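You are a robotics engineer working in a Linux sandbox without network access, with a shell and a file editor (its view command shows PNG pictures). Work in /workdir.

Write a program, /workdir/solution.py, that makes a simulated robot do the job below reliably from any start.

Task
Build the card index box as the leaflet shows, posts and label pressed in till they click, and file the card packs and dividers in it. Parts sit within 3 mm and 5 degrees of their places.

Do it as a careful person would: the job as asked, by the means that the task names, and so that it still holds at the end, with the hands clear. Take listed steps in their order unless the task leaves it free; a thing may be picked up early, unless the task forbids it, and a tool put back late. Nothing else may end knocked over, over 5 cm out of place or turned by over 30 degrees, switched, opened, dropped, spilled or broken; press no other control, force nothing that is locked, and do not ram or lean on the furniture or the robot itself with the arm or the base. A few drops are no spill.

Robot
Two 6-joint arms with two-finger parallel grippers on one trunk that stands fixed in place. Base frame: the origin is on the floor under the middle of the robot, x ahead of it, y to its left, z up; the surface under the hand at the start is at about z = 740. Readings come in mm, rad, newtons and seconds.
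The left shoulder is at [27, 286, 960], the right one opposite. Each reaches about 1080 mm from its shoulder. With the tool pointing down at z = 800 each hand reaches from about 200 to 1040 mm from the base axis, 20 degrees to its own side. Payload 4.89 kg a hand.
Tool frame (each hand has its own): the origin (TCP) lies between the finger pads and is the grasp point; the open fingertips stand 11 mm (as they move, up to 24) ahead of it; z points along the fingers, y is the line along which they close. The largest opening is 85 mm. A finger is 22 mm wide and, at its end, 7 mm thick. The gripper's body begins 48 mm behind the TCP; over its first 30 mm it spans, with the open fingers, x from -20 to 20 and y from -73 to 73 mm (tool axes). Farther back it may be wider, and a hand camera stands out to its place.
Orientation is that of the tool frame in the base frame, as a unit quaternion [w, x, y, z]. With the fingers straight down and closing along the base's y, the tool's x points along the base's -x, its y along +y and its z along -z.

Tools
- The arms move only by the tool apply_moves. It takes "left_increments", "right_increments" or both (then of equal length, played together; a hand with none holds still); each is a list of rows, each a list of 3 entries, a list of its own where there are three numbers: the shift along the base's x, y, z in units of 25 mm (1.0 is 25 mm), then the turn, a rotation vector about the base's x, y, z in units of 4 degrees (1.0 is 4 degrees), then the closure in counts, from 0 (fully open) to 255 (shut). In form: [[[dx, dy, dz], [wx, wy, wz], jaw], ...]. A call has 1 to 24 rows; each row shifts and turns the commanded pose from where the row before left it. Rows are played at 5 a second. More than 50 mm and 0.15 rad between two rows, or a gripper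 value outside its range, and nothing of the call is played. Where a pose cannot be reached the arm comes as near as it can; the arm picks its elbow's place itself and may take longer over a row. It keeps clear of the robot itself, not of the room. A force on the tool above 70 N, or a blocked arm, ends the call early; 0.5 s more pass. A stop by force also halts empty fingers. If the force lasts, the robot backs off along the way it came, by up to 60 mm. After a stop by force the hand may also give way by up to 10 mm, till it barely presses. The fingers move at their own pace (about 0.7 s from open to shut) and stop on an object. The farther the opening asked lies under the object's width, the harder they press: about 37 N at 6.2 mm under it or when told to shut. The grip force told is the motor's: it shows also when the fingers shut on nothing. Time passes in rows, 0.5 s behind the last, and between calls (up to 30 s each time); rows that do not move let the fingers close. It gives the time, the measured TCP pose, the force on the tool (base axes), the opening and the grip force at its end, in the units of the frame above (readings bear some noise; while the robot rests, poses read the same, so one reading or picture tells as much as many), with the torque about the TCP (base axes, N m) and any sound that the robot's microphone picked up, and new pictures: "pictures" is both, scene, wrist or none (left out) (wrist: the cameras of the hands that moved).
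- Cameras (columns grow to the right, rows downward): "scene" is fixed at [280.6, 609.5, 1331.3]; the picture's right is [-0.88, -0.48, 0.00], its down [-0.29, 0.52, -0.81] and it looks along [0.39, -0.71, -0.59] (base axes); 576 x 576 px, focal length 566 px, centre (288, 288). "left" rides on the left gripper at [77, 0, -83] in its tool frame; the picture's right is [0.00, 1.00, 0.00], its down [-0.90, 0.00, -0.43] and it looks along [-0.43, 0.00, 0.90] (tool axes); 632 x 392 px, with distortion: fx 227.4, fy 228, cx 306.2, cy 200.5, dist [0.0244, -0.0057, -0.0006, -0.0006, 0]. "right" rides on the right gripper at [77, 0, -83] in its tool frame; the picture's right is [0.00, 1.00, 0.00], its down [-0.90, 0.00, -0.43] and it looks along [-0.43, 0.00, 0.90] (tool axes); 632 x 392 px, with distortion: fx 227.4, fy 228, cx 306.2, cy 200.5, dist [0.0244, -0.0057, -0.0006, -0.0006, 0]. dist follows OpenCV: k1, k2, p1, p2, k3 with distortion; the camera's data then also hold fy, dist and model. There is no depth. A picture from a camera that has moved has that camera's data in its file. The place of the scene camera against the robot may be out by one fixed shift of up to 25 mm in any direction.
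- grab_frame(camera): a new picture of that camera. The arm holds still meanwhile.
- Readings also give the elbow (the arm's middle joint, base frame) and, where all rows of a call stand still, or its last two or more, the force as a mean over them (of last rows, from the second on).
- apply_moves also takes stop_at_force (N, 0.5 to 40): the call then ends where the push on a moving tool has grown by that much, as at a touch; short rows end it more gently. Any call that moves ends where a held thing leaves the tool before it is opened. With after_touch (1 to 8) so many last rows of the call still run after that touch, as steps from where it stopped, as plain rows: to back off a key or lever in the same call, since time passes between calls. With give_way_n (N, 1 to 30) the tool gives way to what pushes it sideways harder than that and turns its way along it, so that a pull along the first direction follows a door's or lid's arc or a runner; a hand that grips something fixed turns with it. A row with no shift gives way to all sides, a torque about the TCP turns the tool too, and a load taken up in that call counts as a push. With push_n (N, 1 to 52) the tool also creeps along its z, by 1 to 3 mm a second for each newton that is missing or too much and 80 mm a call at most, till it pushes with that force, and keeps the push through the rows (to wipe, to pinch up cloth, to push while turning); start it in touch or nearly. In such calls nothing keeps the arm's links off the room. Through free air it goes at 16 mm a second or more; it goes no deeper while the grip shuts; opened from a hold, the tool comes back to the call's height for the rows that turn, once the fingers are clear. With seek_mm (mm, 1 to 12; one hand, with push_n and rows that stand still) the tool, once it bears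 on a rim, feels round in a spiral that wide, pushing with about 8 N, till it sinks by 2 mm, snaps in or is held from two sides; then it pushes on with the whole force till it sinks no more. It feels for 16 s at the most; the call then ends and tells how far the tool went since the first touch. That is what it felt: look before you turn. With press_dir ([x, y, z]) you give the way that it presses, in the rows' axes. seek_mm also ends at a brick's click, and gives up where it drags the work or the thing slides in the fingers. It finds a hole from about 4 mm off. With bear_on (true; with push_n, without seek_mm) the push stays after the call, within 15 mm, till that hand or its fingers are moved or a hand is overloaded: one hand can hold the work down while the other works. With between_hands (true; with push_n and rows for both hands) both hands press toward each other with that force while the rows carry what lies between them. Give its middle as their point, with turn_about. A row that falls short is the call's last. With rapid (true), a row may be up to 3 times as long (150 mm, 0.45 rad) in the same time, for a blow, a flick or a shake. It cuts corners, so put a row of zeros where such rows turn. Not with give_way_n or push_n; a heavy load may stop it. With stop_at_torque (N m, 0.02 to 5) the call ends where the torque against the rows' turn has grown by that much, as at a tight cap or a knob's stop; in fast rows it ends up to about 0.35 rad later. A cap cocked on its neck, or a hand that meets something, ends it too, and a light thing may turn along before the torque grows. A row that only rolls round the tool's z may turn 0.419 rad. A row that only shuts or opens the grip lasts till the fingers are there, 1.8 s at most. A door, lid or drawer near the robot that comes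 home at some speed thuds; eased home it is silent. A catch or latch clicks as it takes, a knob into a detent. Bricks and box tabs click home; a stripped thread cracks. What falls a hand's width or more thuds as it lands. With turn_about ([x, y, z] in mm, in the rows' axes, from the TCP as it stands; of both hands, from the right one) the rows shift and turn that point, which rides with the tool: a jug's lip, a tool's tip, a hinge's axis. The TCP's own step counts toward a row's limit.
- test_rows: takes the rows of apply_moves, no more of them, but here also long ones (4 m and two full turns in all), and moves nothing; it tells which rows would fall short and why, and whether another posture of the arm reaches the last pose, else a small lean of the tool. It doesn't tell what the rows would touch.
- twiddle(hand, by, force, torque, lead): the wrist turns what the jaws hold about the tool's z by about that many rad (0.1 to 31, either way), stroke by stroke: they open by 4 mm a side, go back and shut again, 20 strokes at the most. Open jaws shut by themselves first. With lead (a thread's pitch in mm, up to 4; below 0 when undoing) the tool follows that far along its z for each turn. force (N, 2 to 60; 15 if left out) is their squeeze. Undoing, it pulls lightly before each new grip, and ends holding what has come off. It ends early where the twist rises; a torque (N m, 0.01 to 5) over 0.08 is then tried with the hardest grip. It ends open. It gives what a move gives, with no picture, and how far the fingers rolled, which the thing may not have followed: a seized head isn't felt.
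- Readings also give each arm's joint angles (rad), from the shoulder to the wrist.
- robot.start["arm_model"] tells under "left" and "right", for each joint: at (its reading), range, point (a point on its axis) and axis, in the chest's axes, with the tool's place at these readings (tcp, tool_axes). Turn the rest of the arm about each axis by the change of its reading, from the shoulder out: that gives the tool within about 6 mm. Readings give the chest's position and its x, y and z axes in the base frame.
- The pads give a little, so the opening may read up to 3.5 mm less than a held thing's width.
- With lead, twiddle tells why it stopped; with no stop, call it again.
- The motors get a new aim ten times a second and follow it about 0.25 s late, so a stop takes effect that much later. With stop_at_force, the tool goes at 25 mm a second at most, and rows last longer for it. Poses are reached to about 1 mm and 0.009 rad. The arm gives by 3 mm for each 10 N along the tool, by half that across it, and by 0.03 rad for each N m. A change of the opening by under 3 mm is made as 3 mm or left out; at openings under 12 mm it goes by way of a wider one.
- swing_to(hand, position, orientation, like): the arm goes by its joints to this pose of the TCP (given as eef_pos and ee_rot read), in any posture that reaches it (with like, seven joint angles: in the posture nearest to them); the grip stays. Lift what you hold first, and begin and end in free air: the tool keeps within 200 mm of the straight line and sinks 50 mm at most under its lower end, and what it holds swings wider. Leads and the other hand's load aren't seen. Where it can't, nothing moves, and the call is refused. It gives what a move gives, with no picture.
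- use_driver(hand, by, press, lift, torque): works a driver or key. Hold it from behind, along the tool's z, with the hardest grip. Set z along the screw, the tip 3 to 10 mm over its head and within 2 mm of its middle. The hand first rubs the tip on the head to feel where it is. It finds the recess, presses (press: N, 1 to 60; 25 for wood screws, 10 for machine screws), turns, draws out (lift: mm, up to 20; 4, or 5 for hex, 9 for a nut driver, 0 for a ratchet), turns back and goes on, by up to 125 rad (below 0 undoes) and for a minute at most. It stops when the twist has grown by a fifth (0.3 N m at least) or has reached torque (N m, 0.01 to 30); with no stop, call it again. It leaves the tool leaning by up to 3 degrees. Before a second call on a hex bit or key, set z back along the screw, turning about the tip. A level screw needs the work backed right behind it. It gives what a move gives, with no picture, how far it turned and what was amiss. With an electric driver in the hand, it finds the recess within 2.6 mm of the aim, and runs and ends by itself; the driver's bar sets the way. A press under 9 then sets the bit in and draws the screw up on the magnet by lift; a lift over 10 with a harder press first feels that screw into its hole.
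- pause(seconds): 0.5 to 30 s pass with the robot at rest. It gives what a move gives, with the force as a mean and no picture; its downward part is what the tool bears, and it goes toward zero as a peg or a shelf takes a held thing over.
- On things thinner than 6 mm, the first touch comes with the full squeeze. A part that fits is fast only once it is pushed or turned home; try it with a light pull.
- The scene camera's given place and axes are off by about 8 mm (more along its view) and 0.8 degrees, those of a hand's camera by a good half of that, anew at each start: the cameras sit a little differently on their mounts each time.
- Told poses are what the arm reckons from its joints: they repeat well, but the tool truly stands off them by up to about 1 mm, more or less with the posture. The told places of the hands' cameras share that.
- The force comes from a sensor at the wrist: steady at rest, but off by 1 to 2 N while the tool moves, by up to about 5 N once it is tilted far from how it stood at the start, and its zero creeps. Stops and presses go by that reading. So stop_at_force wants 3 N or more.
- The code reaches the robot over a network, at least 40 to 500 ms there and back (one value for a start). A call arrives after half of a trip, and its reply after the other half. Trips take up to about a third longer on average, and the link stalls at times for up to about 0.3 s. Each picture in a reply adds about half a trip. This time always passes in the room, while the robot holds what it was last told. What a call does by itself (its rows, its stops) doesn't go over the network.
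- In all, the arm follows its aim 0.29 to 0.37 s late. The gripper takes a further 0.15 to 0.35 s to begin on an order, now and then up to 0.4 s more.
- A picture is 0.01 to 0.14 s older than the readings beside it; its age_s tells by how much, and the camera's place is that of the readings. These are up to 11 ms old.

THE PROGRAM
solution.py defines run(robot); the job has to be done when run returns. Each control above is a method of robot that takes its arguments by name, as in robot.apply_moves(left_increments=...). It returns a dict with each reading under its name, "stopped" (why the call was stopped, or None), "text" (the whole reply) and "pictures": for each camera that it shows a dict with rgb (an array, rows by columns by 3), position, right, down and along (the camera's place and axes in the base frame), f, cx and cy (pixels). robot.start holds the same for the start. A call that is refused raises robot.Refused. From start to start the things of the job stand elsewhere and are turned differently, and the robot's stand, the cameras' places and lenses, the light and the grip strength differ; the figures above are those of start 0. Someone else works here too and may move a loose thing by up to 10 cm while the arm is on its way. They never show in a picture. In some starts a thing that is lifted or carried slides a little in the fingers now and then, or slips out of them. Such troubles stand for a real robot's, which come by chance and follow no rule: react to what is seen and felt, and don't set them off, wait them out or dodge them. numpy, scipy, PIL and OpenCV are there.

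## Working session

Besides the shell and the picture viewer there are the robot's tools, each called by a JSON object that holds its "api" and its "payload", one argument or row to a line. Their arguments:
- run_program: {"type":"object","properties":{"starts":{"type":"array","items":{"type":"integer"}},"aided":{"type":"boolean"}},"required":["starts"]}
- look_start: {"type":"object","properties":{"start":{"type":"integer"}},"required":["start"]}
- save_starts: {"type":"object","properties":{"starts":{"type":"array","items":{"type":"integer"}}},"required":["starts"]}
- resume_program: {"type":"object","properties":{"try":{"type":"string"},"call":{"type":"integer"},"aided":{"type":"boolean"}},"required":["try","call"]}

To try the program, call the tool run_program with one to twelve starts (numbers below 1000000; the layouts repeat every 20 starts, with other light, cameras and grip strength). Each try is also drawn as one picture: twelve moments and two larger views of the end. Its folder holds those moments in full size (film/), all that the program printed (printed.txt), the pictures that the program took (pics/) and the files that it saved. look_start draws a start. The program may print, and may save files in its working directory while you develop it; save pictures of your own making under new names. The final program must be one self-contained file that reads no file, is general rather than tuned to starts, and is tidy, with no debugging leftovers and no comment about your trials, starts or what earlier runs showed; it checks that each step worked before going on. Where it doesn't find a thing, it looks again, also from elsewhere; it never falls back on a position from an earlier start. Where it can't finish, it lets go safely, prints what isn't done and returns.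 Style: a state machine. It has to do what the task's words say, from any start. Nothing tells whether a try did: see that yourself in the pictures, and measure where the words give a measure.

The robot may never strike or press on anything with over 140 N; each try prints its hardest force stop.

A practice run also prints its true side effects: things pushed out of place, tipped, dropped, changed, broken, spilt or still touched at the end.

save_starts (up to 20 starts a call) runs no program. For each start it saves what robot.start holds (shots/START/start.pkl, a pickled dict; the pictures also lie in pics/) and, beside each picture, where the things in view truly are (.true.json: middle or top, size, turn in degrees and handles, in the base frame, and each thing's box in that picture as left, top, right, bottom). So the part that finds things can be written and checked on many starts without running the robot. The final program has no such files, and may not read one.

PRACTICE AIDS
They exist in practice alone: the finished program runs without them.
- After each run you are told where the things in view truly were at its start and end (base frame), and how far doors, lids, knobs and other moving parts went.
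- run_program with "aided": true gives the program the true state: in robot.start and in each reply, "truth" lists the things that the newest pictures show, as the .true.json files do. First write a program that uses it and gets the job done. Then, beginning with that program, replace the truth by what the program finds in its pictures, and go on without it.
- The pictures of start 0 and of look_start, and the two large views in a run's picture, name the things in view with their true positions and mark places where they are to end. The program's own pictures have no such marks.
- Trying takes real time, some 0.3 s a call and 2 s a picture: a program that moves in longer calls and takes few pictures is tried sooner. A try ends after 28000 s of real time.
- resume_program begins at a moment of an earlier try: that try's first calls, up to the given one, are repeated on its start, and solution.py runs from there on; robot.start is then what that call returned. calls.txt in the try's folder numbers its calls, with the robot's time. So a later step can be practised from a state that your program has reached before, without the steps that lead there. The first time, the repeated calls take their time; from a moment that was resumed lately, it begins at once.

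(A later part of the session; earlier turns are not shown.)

```bash
cd /workdir; ls; ls dev src runs | head -150; wc -l src/*.py dev/*.py; cat dev/build.sh
```

```text
dev
pics
runs
shots
solution.py
src
start0
dev:
brief.py
build.sh
cam.py
draw.py
ev.py
ev1.py
ev2.py
fing.py
fing2.py
fit0.py
flow.py
he0.py
hook.py
inhand.py
lib.py
pnp.pkl
rect.py
show.py
slides.py
t1.py
t2.py
t3.py
t4.py
t5.py
t6.py
tstat.py
x1.py
x2.py
x3.py
x4.py
x5.py
xlib.py

runs:
002_start1
003_start9
004_start9
005_start9
006_start0
007_start0
007_start1
007_start10
007_start12
007_start13
007_start16
007_start17
007_start19
007_start2
007_start3
007_start4
007_start6
008_start0
009_start0
010_start0
010_start21
011_start0
011_start1
011_start2
012_start0
012_start1
012_start2
012_start3
012_start4
012_start5
013_start5
014_start5
015_start10
015_start11
015_start6
015_start7
015_start8
015_start9
016_start10
016_start11
016_start19
016_start6
016_start7
016_start8
017_start11
017_start19
018_start10
018_start11
018_start19
018_start7

src:
a_geometry.py
b_shapes.py
c_vision.py
d_kit.py
e_hand.py
f_job.py
   69 src/a_geometry.py
  184 src/b_shapes.py
  302 src/c_vision.py
   85 src/d_kit.py
  108 src/e_hand.py
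  456 src/f_job.py
   12 dev/brief.py
    9 dev/cam.py
   19 dev/draw.py
   58 dev/ev.py
    2 dev/ev1.py
   21 dev/ev2.py
   16 dev/fing.py
   11 dev/fing2.py
   72 dev/fit0.py
   12 dev/flow.py
   34 dev/he0.py
   88 dev/hook.py
   13 dev/inhand.py
   25 dev/lib.py
   36 dev/rect.py
    6 dev/show.py
   17 dev/slides.py
   36 dev/t1.py
   31 dev/t2.py
   36 dev/t3.py
   28 dev/t4.py
   25 dev/t5.py
   24 dev/t6.py
   20 dev/tstat.py
   25 dev/x1.py
   26 dev/x2.py
   23 dev/x3.py
   41 dev/x4.py
    5 dev/x5.py
   33 dev/xlib.py
 2008 total
#!/bin/bash
# usage: build.sh [extra.py ...] (development build) | build.sh final
cd /workdir
if [ "$1" = final ]; then cat src/[0a-y]_*.py > solution.py; else cat src/[0a-y]_*.py dev/hook.py "$@" > solution.py; fi
python3 -m py_compile solution.py && rm -rf __pycache__
```

```bash
cd /workdir; cat src/a_geometry.py src/b_shapes.py
```

```text
import copy
import math
from dataclasses import dataclass
from enum import Enum, auto

import cv2
import numpy as np
from scipy.ndimage import gaussian_filter1d, maximum_filter1d
from scipy.optimize import least_squares
from scipy.spatial.transform import Rotation
from scipy.stats import qmc

# --------------------------------------------------------------------------
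# Poses: 4 x 4 matrices, in millimetres and radians
# --------------------------------------------------------------------------

DEG = math.pi / 180
EX, EY, EZ = np.eye(3)
DOWN = np.diag([-1.0, 1.0, -1.0, 1.0])  # fingers down, hand camera on the robot's side


def shift(x=0.0, y=0.0, z=0.0):
    pose = np.eye(4)
    pose[:3, 3] = x, y, z
    return pose


def turn(x=0.0, y=0.0, z=0.0):
    pose = np.eye(4)
    pose[:3, :3] = Rotation.from_rotvec([x, y, z]).as_matrix()
    return pose


def from_vector(vector):
    return shift(*vector[:3]) @ turn(*vector[3:])


def to_vector(pose):
    return np.r_[pose[:3, 3], Rotation.from_matrix(pose[:3, :3]).as_rotvec()]


def inverse(pose):
    result = np.eye(4)
    result[:3, :3] = pose[:3, :3].T
    result[:3, 3] = -pose[:3, :3].T @ pose[:3, 3]
    return result


def transform(pose, points):
    return np.asarray(points, float) @ pose[:3, :3].T + pose[:3, 3]


def heading(pose):
    return math.atan2(pose[1, 0], pose[0, 0])


def levelled(pose, z):
    """The pose set upright at height z."""
    return shift(pose[0, 3], pose[1, 3], z) @ turn(z=heading(pose))


def wrap(angle):
    return (angle + math.pi) % (2 * math.pi) - math.pi


def length(vector):
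    return float(np.linalg.norm(vector))


# --------------------------------------------------------------------------
# Shapes of the kit.  Each has its origin in the middle of its foot, x along
# its length, y from front to back and z up.
# --------------------------------------------------------------------------

class Shape:
    """The edges that a camera can see of a thing, and the boxes that hide others."""

    def __init__(self, size, spacing):
        self.size = np.array(size, float)
        self.spacing = spacing
        self.boxes = []
        self.rows = []

    def edge(self, a, b, face1, face2, dark=(0, 0, 0), marked=False):
        """Samples along an edge between two faces.  `dark` points to its darker side;
        a marked edge shows even where it is no outline."""
        a, b = np.array(a, float), np.array(b, float)
        span = length(b - a)
        margin = min(1.0, span / 4)
        count = max(2, round((span - 2 * margin) / self.spacing))
        for at in margin + (span - 2 * margin) * (np.arange(count) + 0.5) / count:
            self.rows.append(np.r_[a + (b - a) * at / span, (b - a) / span, face1, face2, dark, marked])

    def box(self, low, high):
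        self.boxes.append((np.array(low, float), np.array(high, float)))

    def prism(self, outline, axis, low, high, dark=False):
        """The edges of an anticlockwise outline drawn out along z (axis 2) or y (axis 1)."""
        plane = np.array([EX, EY if axis == 2 else EZ])
        along = np.eye(3)[axis]
        outline = np.array(outline, float)
        sides = np.roll(outline, -1, 0) - outline
        normals = np.c_[sides[:, 1], -sides[:, 0]] / np.linalg.norm(sides, axis=1)[:, None]
        for i, (corner, side, normal) in enumerate(zip(outline @ plane, sides @ plane, normals @ plane)):
            for level, cap in ((low, -along), (high, along)):
                start = corner + level * along
                self.edge(start, start + side, cap, normal, -(cap + normal) * dark)
            before = normals[i - 1] @ plane
            if before @ side < 0:
                self.edge(corner + low * along, corner + high * along, before, normal, -(before + normal) * dark)

    def block(self, dark=False):
        x, y, z = self.size
        self.box((-x / 2, -y / 2, 0), (x / 2, y / 2, z))
        self.prism(rectangle(0, 0, x, y), 2, 0, z, dark)

    def hole(self, x, y, width, depth, marked=True):
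        corners = np.c_[rectangle(x, y, width, depth), np.full(4, self.size[2])]
        for a, b in zip(corners, np.roll(corners, -1, 0)):
            if length(b - a) > 3:
                inward = np.cross(EZ, b - a) / length(b - a)
                self.edge(a, b, EZ, EZ, inward, marked)

    def done(self):
        rows = np.array(self.rows)
        self.points, self.tangents, self.face1, self.face2, self.dark = np.split(rows[:, :15], 5, axis=1)
        self.marked = rows[:, 15] > 0
        low, high = self.boxes[0]
        self.inner = low + (high - low) * (0.1 + 0.8 * qmc.Sobol(3, seed=0).random(64))
        return self


def rectangle(x, y, width, depth):
    return np.array([[-1, -1], [1, -1], [1, 1], [-1, 1]]) * [width / 2, depth / 2] + [x, y]


BASE_TOP = 16.0
RACK_FLOOR, SOCKET_FLOOR, BAY_FLOOR = 6.0, 8.0, 12.0  # heights at which the parts stand
POST_X, POST_FRONT, POST_BACK = 75.0, -54.6, 69.6
LABEL_Y = -74.7
SLIT_Y = (29.5, -6.6, -42.6)
BAY_Y = (47.5, 11.4, -24.6)
TAB_FOOT = 80.0
BAND_WIDTH = 26.0


def base_shape():
    shape = Shape((178, 167, BASE_TOP), 2.5)
    shape.block(dark=True)
    for x in (-POST_X, POST_X):
        for y in (POST_FRONT, POST_BACK):
            shape.hole(x, y, 16.3, 16.3)
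    shape.hole(0, LABEL_Y, 50.3, 5.3)
    for slit, bay in zip(SLIT_Y, BAY_Y):
        shape.hole(0, slit, 128.4, 2.4)
        shape.hole(0, bay, 129, 24, marked=False)
    return shape.done()


def rack_shape(height, parts):
    shape = Shape((170, 290, height), 3)
    shape.block(dark=True)
    for part in parts:
        shape.hole(*part.slot[:2, 3], *(part.shape.size[:2] + part.kind.slack))
    return shape.done()


def post_shape():
    shape = Shape((16, 16, 68), 1.5)
    side = np.array([[-8, -8], [-1.85, -8], [-1.85, -4], [1.85, -4], [1.85, -8]])
    quarter = np.array([[0, 1], [-1, 0]])
    outline = np.vstack([side @ np.linalg.matrix_power(quarter, i) for i in range(4)])
    shape.prism(outline, 2, 0, 68)
    shape.box((-4, -4, 0), (4, 4, 68))
    for corner in rectangle(0, 0, 2, 2):
        low, high = np.sort([corner * 1.85, corner * 8], axis=0)
        shape.box((*low, 0), (*high, 68))
    return shape.done()


def plate_shape(size, spacing):
    shape = Shape(size, spacing)
    shape.block()
    return shape.done()


def divider_shape(tab):
    shape = Shape((127, 2, 98), 2.5)
    outline = [(-63.5, 0), (63.5, 0), (63.5, TAB_FOOT), (tab + 21.5, TAB_FOOT), (tab + 18.5, 98),
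               (tab - 18.5, 98), (tab - 21.5, TAB_FOOT), (-63.5, TAB_FOOT)]
    shape.prism([p for p, q in zip(outline, outline[1:] + outline[:1]) if p != q], 1, -1, 1)
    shape.box((-63.5, -1, 0), (63.5, 1, TAB_FOOT))
    shape.box((tab - 18.5, -1, TAB_FOOT), (tab + 18.5, 1, 98))
    return shape.done()


def pack_shape():
    shape = Shape((127, 22, 76), 3)
    shape.block()
    for x in (-BAND_WIDTH / 2, BAND_WIDTH / 2):
        shape.edge((x, -11, 76), (x, 11, 76), EZ, EZ, marked=True)
        for side in (-1, 1):
            shape.edge((x, 11 * side, 0), (x, 11 * side, 76), EY * side, EY * side, marked=True)
    return shape.done()


def fingertip_reach(gap):
    """How far the fingertips stand ahead of the TCP at this opening."""
    return math.sqrt(57.15 ** 2 - (gap / 2 - 6) ** 2) - 33.0


def pads_shape(gap):
    """The outlines of the fingers' inner faces, in the tool's frame."""
    shape, tip = Shape((22, gap, 37), 1.0), fingertip_reach(gap)
    for side in (-1, 1):
        corner = (-11, side * gap / 2, tip)
        shape.edge(corner, corner + 22 * EX, -side * EY, EZ)
        shape.edge(corner, corner - 30 * EZ, -side * EY, -EX)
    shape.box((0, 0, 0), (0, 0, 0))
    return shape.done()


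def gripper_boxes(gap):
    tip = fingertip_reach(gap)
    boxes = [((-21, -70, -110), (21, 70, -36))]
    for side in (-1, 1):
        for x, near, far, top, bottom in ((11, 0, 7, -38, 0), (10, 7, 14, -38, -4), (18, 1, 22, -60, -37),
                                          (15, 14, 42, -75, -40), (15, 30, 62, -110, -58)):
            low, high = sorted((side * (gap / 2 + near), side * (gap / 2 + far)))
            boxes.append(((-x, low, tip + top), (x, high, tip + bottom)))
    return [(np.array(low, float), np.array(high, float)) for low, high in boxes]


class Body:
    """A thing of the job.  Its pose is kept in the frame of what holds it: a rack, the
    base, a hand, or nothing (the room)."""

    def __init__(self, name, shape, paint=None, parent=None, local=None):
        self.name, self.shape, self.paint, self.parent, self.local = name, shape, paint, parent, local

    @property
    def known(self):
        return self.local is not None and (not isinstance(self.parent, Body) or self.parent.known)

    @property
    def pose(self):
        return self.local if self.parent is None else self.parent.pose @ self.local

    def attach(self, parent, pose):
        self.parent = parent
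        self.local = pose if parent is None else inverse(parent.pose) @ pose
```

```bash
cd /workdir; cat src/c_vision.py
```

```text
# --------------------------------------------------------------------------
# Seeing: shapes are fitted to the edges in a hand camera's picture
# --------------------------------------------------------------------------

PROFILE_STEP = 0.5  # pixels between the samples across an edge
SEARCH_CELL = 3.0  # mm between the places tried in a search over the table
FAINTEST_EDGE = 0.02  # change of colour per pixel, as a share of the brightness


def chroma(rgb):
    """Log red and log blue over green: a colour without its brightness."""
    logs = np.log(np.maximum(np.asarray(rgb, np.float32), 0) + 8)
    return logs[..., [0, 2]] - logs[..., [1]]


def has_paint(chromas, paint):
    along = chromas @ paint / length(paint)
    across = chromas @ [-paint[1], paint[0]] / length(paint)
    return (along > 0.4 * length(paint)) & (np.abs(across) < 0.4 * along + 0.02)


class View:
    """A picture, with the camera that took it and the things that may hide others in it."""

    def __init__(self, picture, tool, mount, gap, white, bodies):
        self.rgb = np.asarray(picture["rgb"], np.float32)
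        self.focal = np.array([picture["f"], picture.get("fy", picture["f"])], float)
        self.centre = np.array([picture["cx"], picture["cy"]], float)
        self.distortion = np.array(picture.get("dist", np.zeros(5)), float)
        self.tool, self.camera, self.gap, self.gripper = tool, tool @ mount, gap, gripper_boxes(gap)
        self.white, self.bodies = white, bodies
        self.is_mask = False

    def mask(self, paint):
        """The same view, bright where it shows this colour and black elsewhere."""
        chromas = chroma(cv2.GaussianBlur(self.rgb, (0, 0), 0.6)) - self.white
        level = np.clip(chromas @ paint / (paint @ paint) / 0.3 - 1.5, 0, 1) * has_paint(chromas, paint)
        view = copy.copy(self)
        view.rgb, view.is_mask = np.repeat(100 * level[..., None], 3, 2).astype(np.float32), True
        return view

    def project(self, points):
        """Pixels of points in the room, and whether they lie in the picture."""
        local = transform(inverse(self.camera), points)
        depth = np.maximum(local[..., 2], 1.0)
        x, y = np.clip(local[..., 0] / depth, -2, 2), np.clip(local[..., 1] / depth, -2, 2)
        k1, k2, p1, p2, k3 = self.distortion
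        r2 = x * x + y * y
        radial = 1 + r2 * (k1 + r2 * (k2 + r2 * k3))
        pixels = np.stack([x * radial + 2 * p1 * x * y + p2 * (r2 + 2 * x * x),
                           y * radial + p1 * (r2 + 2 * y * y) + 2 * p2 * x * y], -1) * self.focal + self.centre
        limit = np.array(self.rgb.shape[1::-1]) - 5
        return pixels, (local[..., 2] > 20) & np.all((pixels > 4) & (pixels < limit), -1)

    def pixel_rate(self, points, normals):
        """Pixels that each point moves along its normal for a millimetre along the room's axes."""
        pixels = self.project(points)[0]
        return np.stack([((self.project(points + 0.1 * axis)[0] - pixels) * normals).sum(1) * 10
                         for axis in np.eye(3)], 1)

    def blocked(self, points, pose, boxes, margin):
        """Whether the line of sight to each point passes through one of the boxes."""
        eye = transform(inverse(pose), self.camera[:3, 3])
        rays = transform(inverse(pose), points) - eye
        rays[np.abs(rays) < 1e-9] = 1e-9
        result = np.zeros(len(points), bool)
        for low, high in boxes:
            a, b = (low - margin - eye) / rays, (high + margin - eye) / rays
            enter, leave = np.minimum(a, b).max(1), np.maximum(a, b).min(1)
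            result |= (enter < leave) & (enter < 1) & (leave > 0)
        return result

    def hidden(self, points, owner=None, own=True):
        result = self.blocked(points, self.tool, self.gripper, 1.0)
        for body in self.bodies:
            if body.known and (own or body is not owner):
                margin = -0.1 if body is owner else 0.6
                result |= self.blocked(points, body.pose, body.shape.boxes, margin)
        return result

    def colours(self, pixels):
        pixels = pixels.astype(np.float32)
        return cv2.remap(self.rgb, pixels[..., 0], pixels[..., 1], cv2.INTER_CUBIC, borderMode=cv2.BORDER_REPLICATE)

    def paint_share(self, body):
        """The share of a body's visible area that has its colour, or None if it is out of sight."""
        points = transform(body.pose, body.shape.inner)
        pixels, inside = self.project(points)
        inside &= ~self.hidden(points, body, own=False)
        if inside.sum() < 8:
            return None
        return has_paint(chroma(self.colours(pixels[None, inside])[0]) - self.white, body.paint).mean()


class Edges:
    """The colour changes across the visible edges of some bodies, within `reach` pixels."""

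    def __init__(self, view, bodies, reach):
        self.view = view
        columns = zip(*(self.visible(body) for body in bodies))
        self.points, tangents, dark, self.expected = (np.concatenate(column) for column in columns)
        pixels = view.project(self.points)[0]
        along = view.project(self.points + 0.2 * tangents)[0] - pixels
        along /= np.maximum(np.linalg.norm(along, axis=1, keepdims=True), 1e-9)
        self.normals = np.c_[-along[:, 1], along[:, 0]]
        self.rate = view.pixel_rate(self.points, self.normals)
        self.offsets = np.arange(-reach - 2, reach + 2.01, PROFILE_STEP)
        self.strength = np.zeros((len(pixels), len(self.offsets)))
        if len(pixels):
            across = pixels[:, None] + self.normals[:, None] * self.offsets[:, None]
            profile = sum(view.colours(across + step * along[:, None]) for step in (-1, 0, 1)) / 3
            slope = gaussian_filter1d(profile, 1.2, axis=1, order=1, mode="nearest") / PROFILE_STEP
            grey = slope @ [0.3, 0.55, 0.15]
            self.strength = np.sqrt(grey ** 2 + 0.25 * ((slope - grey[..., None]) ** 2).sum(2))
            self.strength[grey * (self.rate * dark).sum(1)[:, None] > 0] = 0
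            self.strength /= profile.mean((1, 2))[:, None] + 25

    def visible(self, body):
        shape, pose = body.shape, body.pose
        to_eye = transform(inverse(pose), self.view.camera[:3, 3]) - shape.points
        to_eye /= np.linalg.norm(to_eye, axis=1, keepdims=True)
        front1, front2 = (shape.face1 * to_eye).sum(1) > 0, (shape.face2 * to_eye).sum(1) > 0
        outline, flat = front1 != front2, np.all(shape.face1 == shape.face2, 1)
        points = transform(pose, shape.points)
        keep = (front1 | front2) & self.view.project(points)[1] & (np.abs((shape.tangents * to_eye).sum(1)) < 0.985)
        keep[keep] = ~self.view.hidden(points[keep], body)
        dark = shape.dark * (outline | flat)[:, None]
        if self.view.is_mask:
            keep, dark = keep & outline, shape.face1 + shape.face2
        return (points[keep], shape.tangents[keep] @ pose[:3, :3].T, dark[keep] @ pose[:3, :3].T,
                (outline | shape.marked)[keep])

    def jacobian(self, frame):
        """Pixels that each sample moves for a shift along and a turn about the frame's axes."""
        arms = self.points - frame[:3, 3]
        return np.c_[self.rate @ frame[:3, :3], np.cross(arms, self.rate) @ frame[:3, :3]]

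    def peaks(self, reach):
        """For each sample, the offset and the strength of the most likely edge near it."""
        before, here, after = self.strength[:, :-2], self.strength[:, 1:-1], self.strength[:, 2:]
        offsets = self.offsets[1:-1]
        is_peak = (here > before) & (here >= after) & (here > FAINTEST_EDGE) & (np.abs(offsets) <= reach)
        merit = is_peak * np.sqrt(here) * np.exp(-(offsets / reach) ** 2)
        best = np.arange(len(here)), merit.argmax(1)
        bend = np.minimum(before[best] - 2 * here[best] + after[best], -1e-9)
        offset = offsets[best[1]] + PROFILE_STEP * np.clip((before[best] - after[best]) / (2 * bend), -0.5, 0.5)
        return offset, here[best] * is_peak[best]

    def support(self):
        """The share of the expected edge samples that the picture shows in place."""
        offset, strength = self.peaks(1.5)
        found = (strength > 0) & (np.abs(offset) < 0.8)
        return found[self.expected].sum() / (self.expected.sum() + 5)


def scan(view, bodies, moved, spread, centre=np.eye(4)):
    """Moves a body to where the edges agree best, among poses spread about its own."""
    spread = np.asarray(spread, float)
    frame = moved.pose @ centre
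    probe = Edges(view, bodies, 0)
    if len(probe.points) < 10:
        return
    reach = min(np.percentile(np.abs(probe.jacobian(frame)) @ spread, 90), 40)
    edges = Edges(view, bodies, math.ceil(reach))
    jacobian = edges.jacobian(frame)[edges.expected]
    merit = edges.strength[edges.expected]
    merit = merit / (merit + 4 * FAINTEST_EDGE)
    cloud = qmc.Sobol(6, seed=0).random(2048) * 2 - 1
    best = np.zeros(6)
    for scale in (1.0, 0.25):
        blurred = maximum_filter1d(merit, 1 + 2 * round(reach * scale / 8), axis=1)
        steps = np.vstack([best, best + cloud * spread * scale])
        columns = np.rint((steps @ jacobian.T - edges.offsets[0]) / PROFILE_STEP).astype(int)
        scores = blurred[np.arange(len(merit)), np.clip(columns, 0, len(edges.offsets) - 1)].sum(1)
        best = steps[scores.argmax()]
    moved.local = moved.local @ centre @ from_vector(best) @ inverse(centre)


def fit(view, bodies, moved, sigma, spread=None, centre=np.eye(4)):
    """Fits the pose of one body to a picture, by the edges of all the given bodies.

    `sigma` tells how far the pose may leave what it was, `spread` how far it is first
    searched for; both are in the body's frame, moved to `centre`.  Gives the support."""
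    prior = moved.local @ centre
    stiffness = 1 / np.asarray(sigma, float) ** 2
    if spread is not None:
        scan(view, bodies, moved, spread, centre)
    for reach in (3.0, 2.0, 1.5, 1.5):
        edges = Edges(view, bodies, reach)
        if len(edges.points) < 10:
            return 0.0
        offset, strength = edges.peaks(reach)
        jacobian = edges.jacobian(moved.pose @ centre)
        trust = np.where(edges.expected, 1.0, 0.3) * strength / (strength + 2 * FAINTEST_EDGE)
        drift = to_vector(inverse(prior) @ moved.local @ centre)
        step = np.zeros(6)
        for _ in range(4):
            weight = trust / (1 + ((offset - jacobian @ step) / (0.25 * reach)) ** 2) / 0.6 ** 2
            normal = jacobian.T @ (jacobian * weight[:, None]) + np.diag(stiffness)
            step = np.linalg.solve(normal, jacobian.T @ (weight * offset) - stiffness * drift)
        moved.local = moved.local @ centre @ from_vector(step) @ inverse(centre)
    return Edges(view, bodies, 1.5).support()


def finger_offset(view):
    """How far the middle between the open fingers is seen beside the tool's axis."""
    view = copy.copy(view)
    view.gripper, view.bodies = [], []
    pads = Body("pads", pads_shape(view.gap), local=view.tool)
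    fit(view, [pads], pads, (0.5, 2, 1, 1e-4, 1e-4, 1e-4), (0, 1.5, 0, 0, 0, 0))
    return (inverse(view.tool) @ pads.pose)[1, 3]


def search_grid(view):
    """Level points under the camera, SEARCH_CELL apart."""
    origin = view.camera[:2, 3] + view.camera[:2, 2] * 150
    rows, columns = np.mgrid[-150:150, -150:150] * SEARCH_CELL
    return np.stack([origin[0] + columns, origin[1] + rows, np.zeros(rows.shape)], -1)


def best_poses(grid, scores_by_yaw, count):
    """The level poses with the highest scores, a little apart from each other."""
    best, best_yaw = np.full(grid.shape[:2], -np.inf), np.zeros(grid.shape[:2])
    for yaw, score in scores_by_yaw:
        best_yaw[score > best] = yaw
        best = np.maximum(best, score)
    poses = []
    for _ in range(count):
        row, column = np.unravel_index(best.argmax(), best.shape)
        poses.append(shift(*grid[row, column]) @ turn(z=best_yaw[row, column]))
        best[max(row - 5, 0):row + 6, max(column - 5, 0):column + 6] = -np.inf
    return poses


def outline_matches(view, body, count):
    """Level moves of a body, from the origin, that put its top's outline on edges of its colour."""
    grid = search_grid(view)
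    points = grid + transform(body.pose, [0, 0, body.shape.size[2]])
    pixels, inside = view.project(points)
    inside &= ~view.blocked(points.reshape(-1, 3), view.tool, view.gripper, 4.0).reshape(inside.shape)
    feature = chroma(view.colours(pixels)) @ body.paint / length(body.paint)
    feature -= 0.7 * np.log(np.maximum(view.colours(pixels).mean(2), 0) + 8)
    slope = np.stack(np.gradient(cv2.GaussianBlur(feature, (0, 0), 1.0))[::-1], -1)
    slope *= (inside / (np.linalg.norm(slope, axis=2) + 0.05))[..., None]
    slope = cv2.GaussianBlur(slope.astype(np.float32), (0, 0), 1.0)

    half = body.shape.size[:2] / 2
    radius = math.ceil(length(half) / SEARCH_CELL) + 3
    y, x = np.mgrid[-radius:radius + 1, -radius:radius + 1] * SEARCH_CELL

    def score(yaw):
        u, v = x * math.cos(yaw) + y * math.sin(yaw), y * math.cos(yaw) - x * math.sin(yaw)
        mask = np.clip(0.5 - np.maximum(np.abs(u) - half[0], np.abs(v) - half[1]) / SEARCH_CELL, 0, 1)
        template = np.stack(np.gradient(mask)[::-1], -1).astype(np.float32)
        return np.pad(cv2.matchTemplate(slope, template, cv2.TM_CCORR), radius)

    return best_poses(grid, ((yaw, score(yaw)) for yaw in np.arange(0, 180, 3) * DEG), count)


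def paint_matches(view, bodies, count):
    """Level moves of some bodies, from the origin, that put most of them on their own colours."""
    grid, border = search_grid(view), 80
    chromas = chroma(cv2.GaussianBlur(view.rgb, (0, 0), 0.7)) - view.white
    samples = []
    for body in bodies:
        mask = cv2.GaussianBlur(has_paint(chromas, body.paint).astype(np.float32), (0, 0), 1.5)
        for point in transform(body.pose, body.shape.inner[:64 // 2 ** (len(bodies) // 3)]):
            pixels, inside = view.project(grid + [0, 0, point[2]])
            layer = cv2.remap(mask, pixels.astype(np.float32), None, cv2.INTER_LINEAR) * inside
            samples.append((point, np.pad(layer, border)))

    def score(yaw):
        total, spin = np.zeros(grid.shape[:2], np.float32), turn(z=yaw)
        for point, layer in samples:
            column, row = np.rint(transform(spin, point)[:2] / SEARCH_CELL).astype(int) + border
            total += layer[row:row + len(total), column:column + len(total)]
        return total

    return best_poses(grid, ((yaw, score(yaw)) for yaw in np.arange(0, 360, 3) * DEG), count)


def solve_mount(samples, mount, table):
    """Hand-eye calibration from pairs of (tool pose, pose of the base in the camera).

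    Gives the camera's pose in the tool, the base's pose and the largest misfit in mm."""
    first = samples[-1][0] @ mount @ samples[-1][1]
    base = levelled(first, table)

    def misfits(x):
        cameras = (base @ from_vector(x[6:]) @ inverse(seen) for _, seen in samples)
        tools = (camera @ inverse(mount @ from_vector(x[:6])) for camera in cameras)
        return np.array([to_vector(inverse(told) @ tool) for (told, _), tool in zip(samples, tools)])

    def residuals(x):
        return np.r_[(misfits(x) / np.repeat([0.25, 0.0015], 3)).ravel(),
                     x / np.r_[6, 6, 6, 0.015, 0.015, 0.015, 50, 50, 1.0, 0.003, 0.003, 1]]

    x = least_squares(residuals, np.zeros(12), x_scale=np.tile(np.repeat([1, 0.005], 3), 2)).x
    worst = np.linalg.norm(misfits(x)[:, :3], axis=1).max()
    return mount @ from_vector(x[:6]), base @ from_vector(x[6:]), worst
```

```bash
cd /workdir; cat src/d_kit.py src/e_hand.py
```

```text
# --------------------------------------------------------------------------
# The kit, and the steps of the leaflet
# --------------------------------------------------------------------------

TABLE = 740.0

# Chroma of each colour, against that of the table.
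PAINT = {"base": (0.21, -0.11), "post": (0.31, -0.45), "label": (0.15, -0.35), "panel": (0.08, -0.16),
         "green pack": (-0.24, -0.31), "blue pack": (-0.21, 0.23), "pink pack": (0.34, 0.12),
         "green divider": (-0.72, -0.46), "blue divider": (-0.35, 0.65), "red divider": (0.8, 0.0)}


@dataclass(frozen=True)
class Kind:
    """How the parts of one kind are handled."""
    side: str  # the hand that fetches them
    depth: float  # how far the fingertips reach below the top
    opening: float  # of the fingers on the way to the part
    entry: float  # height over the seat at which the part meets what guides it
    push: float  # N with which it is slid in
    slack: tuple  # by how much its slot in the rack is longer and wider
    sway: float  # how far it may lean in a slot
    lean: float = 0.0  # it goes in leaning forward, which leaves room for the finger behind it
    pitch: float = 0.0  # it goes in with one corner first
    clicks: bool = False


POST = Kind("right", 22, 32, 8, 6, (1.5, 1.5), 0.01, clicks=True)
LABEL = Kind("right", 14, 22, 8, 6, (1.5, 1.0), 0.03, clicks=True)
PANEL = Kind("left", 17, 20, 60, 4, (2.0, 0.6), 0.05)
PACK = Kind("right", 10, 36, 4, 5, (2.0, 2.0), 0.005, lean=7 * DEG)
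DIVIDER = Kind("left", 14, 28, 8, 4, (2.0, 0.6), 0.05, pitch=5 * DEG)


class Part(Body):
    """A part, with its slot in a rack and its seat in the base."""

    def __init__(self, name, kind, shape, paint, rack, slot, seat, grip_x=0.0):
        super().__init__(name, shape, np.array(PAINT[paint]), rack, shift(*slot, RACK_FLOOR))
        self.kind, self.rack, self.slot, self.seat, self.grip_x = kind, rack, self.local, seat, grip_x
        self.done = False


class Kit:
    def __init__(self):
        self.base = Body("base", base_shape(), np.array(PAINT["base"]))
        self.card_rack = Body("card rack", None)
        self.panel_rack = Body("panel rack", None)
        self.parts = [*self.posts(), self.label(), *self.panels(), *self.cards()]
        for rack, height in ((self.card_rack, 14), (self.panel_rack, 18)):
            rack.shape = rack_shape(height, self.on(rack))
        self.bodies = [self.base, self.card_rack, self.panel_rack, *self.parts]

    def posts(self):
        corners = [(x, y) for y in (POST_BACK, POST_FRONT) for x in (-POST_X, POST_X)]
        for number, (slot_x, (x, y)) in enumerate(zip((-66, -22, 22, 66), corners), 1):
            yield Part(f"post {number}", POST, post_shape(), "post", self.card_rack, (slot_x, -60),
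                       shift(x, y, SOCKET_FLOOR))

    def label(self):
        return Part("label holder", LABEL, plate_shape((50, 5, 34), 1.5), "label", self.card_rack, (0, -118),
                    shift(0, LABEL_Y, SOCKET_FLOOR))

    def panels(self):
        middle = (POST_FRONT + POST_BACK) / 2
        for name, span, slot_y, seat in (("back", 141, -126, shift(0, POST_BACK, BASE_TOP)),
                                         ("front", 141, -42, shift(0, POST_FRONT, BASE_TOP)),
                                         ("left", 115, -84, shift(-POST_X, middle, BASE_TOP) @ turn(z=90 * DEG)),
                                         ("right", 115, 0, shift(POST_X, middle, BASE_TOP) @ turn(z=-90 * DEG))):
            yield Part(f"{name} panel", PANEL, plate_shape((span, 3, 58), 2.5), "panel", self.panel_rack,
                       (0, slot_y), seat)

    def cards(self):
        """From the back to the front: a pack, then the divider before it."""
        for row, (pack, divider) in enumerate((("green", "green"), ("blue", "blue"), ("pink", "red"))):
            pack, divider, tab = f"{pack} pack", f"{divider} divider", 42 * (1 - row)
            yield Part(pack, PACK, pack_shape(), pack, self.card_rack, (0, 2 + 56 * row),
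                       shift(0, BAY_Y[row], BAY_FLOOR), grip_x=42 if row == 2 else 0)
            yield Part(divider, DIVIDER, divider_shape(tab), divider, self.panel_rack, (0, 126 - 42 * row),
                       shift(0, SLIT_Y[row], SOCKET_FLOOR), grip_x=tab)

    def on(self, holder):
        return [part for part in self.parts if part.parent is holder]


# --------------------------------------------------------------------------
# The hands
# --------------------------------------------------------------------------

FAST, CAREFUL, GENTLE = 40.0, 12.0, 0.7  # mm for each row
SIDE_STIFFNESS = 6.7  # N for each mm that the arm gives across the tool
ROW_TURN = 0.12  # rad for each row
JAW_GAPS, JAW_COUNTS = (0, 2.8, 8.4, 18.5, 28.3, 45.1, 65.2, 85.1), (255, 245, 230, 200, 170, 120, 60, 0)

ARM_AXIS = (60.0, 420.0, 960.0)  # where the left arm swivels, at the height of its shoulder
WRIST_BEHIND, WRIST_ASIDE, WRIST_LINK, ARM_REACH = 242.0, 134.0, 100.0, 810.0


class Trouble(Exception):
    """The job cannot go on."""


class Slipped(Exception):
    """The part has left the fingers."""


def camera_pose(picture):
    pose = shift(*picture["position"])
    pose[:3, :3] = Rotation.from_matrix(np.c_[picture["right"], picture["down"], picture["along"]]).as_matrix()
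    return pose


class Hand:
    """One arm with its gripper and its camera."""

    def __init__(self, robot, side, kit):
        self.robot, self.side, self.kit = robot, side, kit
        self.sign = 1 if side == "left" else -1
        self.clicked = self.holding = False
        self.take(robot.start)
        self.aim, self.jaw = self.pose, 0
        self.told_mount = self.mount = inverse(self.pose) @ camera_pose(robot.start["pictures"][side])
        self.white = np.zeros(2)

    def take(self, reply):
        w, x, y, z = reply[f"{self.side}_ee_rot"]
        self.pose = shift(*reply[f"{self.side}_eef_pos"])
        self.pose[:3, :3] = Rotation.from_quat([x, y, z, w]).as_matrix()
        self.force = np.array(reply.get(f"{self.side}_mean force", reply[f"{self.side}_wrist_force"]), float)
        self.gap = reply[f"{self.side}_finger_gap"]
        self.reply = reply
        self.clicked |= "snap" in reply.get("heard", "")

    def overreach(self, pose):
        """How far a tool pose has to move toward the arm's axis to be within reach."""
        wrist = transform(pose, [0, 0, -WRIST_BEHIND]) - np.multiply(ARM_AXIS, [1, self.sign, 1])
        distance = length(wrist[:2])
        outward = turn(z=self.sign * math.asin(min(WRIST_ASIDE / distance, 1)))[:3, :2] @ wrist[:2] / distance
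        radial, down = pose[:3, 2] @ outward, -pose[2, 2]
        link = WRIST_LINK * np.array([down, radial]) / max(math.hypot(down, radial), 1e-6)
        farthest = math.hypot(math.sqrt(max(ARM_REACH ** 2 - (wrist[2] - link[1]) ** 2, 0)) + link[0], WRIST_ASIDE)
        return np.r_[wrist[:2], 0] / distance * min(farthest - distance, 0)

    def rows_to(self, target, speed):
        """Rows from the aim to the target: in a straight line, as far as that is within reach."""
        start, rows = self.aim, []
        step = target[:3, 3] - start[:3, 3]
        spin = Rotation.from_matrix(target[:3, :3] @ start[:3, :3].T).as_rotvec()
        count = max(1, math.ceil(length(step) / speed), math.ceil(length(spin) / ROW_TURN))
        for share in np.arange(1, count + 1) / count:
            pose = turn(*spin * share) @ start
            pose[:3, 3] = start[:3, 3] + step * share
            pose[:3, 3] += self.overreach(pose)
            stride = pose[:3, 3] - self.aim[:3, 3]
            parts = max(1, math.ceil(length(stride) / 48))
            rows += [[(stride / parts / 25).tolist(), (spin / count / parts / (4 * DEG)).tolist(), self.jaw]] * parts
            self.aim = pose
        return rows

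    def still(self, count):
        return [[[0, 0, 0], [0, 0, 0], self.jaw]] * count

    def play(self, rows, **options):
        """Plays rows, and tells whether they ran to their end."""
        for first in range(0, len(rows), 24):
            self.take(self.robot.apply_moves(**{f"{self.side}_increments": rows[first:first + 24]}, **options))
            stopped = self.reply["stopped"] or "out of reach" in self.reply["text"]
            if stopped or "push_n" in options:
                self.aim = self.pose
            if self.holding and self.gap < 0.5:
                self.holding = False
                raise Slipped
            if stopped:
                return False
        return True

    def move(self, *targets, speed=FAST, **options):
        return self.play([row for target in targets for row in self.rows_to(target, speed)], **options)

    def set_opening(self, gap):
        self.jaw = int(round(np.interp(gap, JAW_GAPS, JAW_COUNTS)))

    def grip(self, gap):
        self.set_opening(gap)
        self.play(self.still(4))

    def look(self):
        self.play(self.still(1), pictures="wrist")
        picture = self.reply["pictures"][self.side]
        self.aim = self.pose = camera_pose(picture) @ inverse(self.told_mount)
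        return View(picture, self.pose, self.mount, self.gap, self.white, self.kit.bodies)
```

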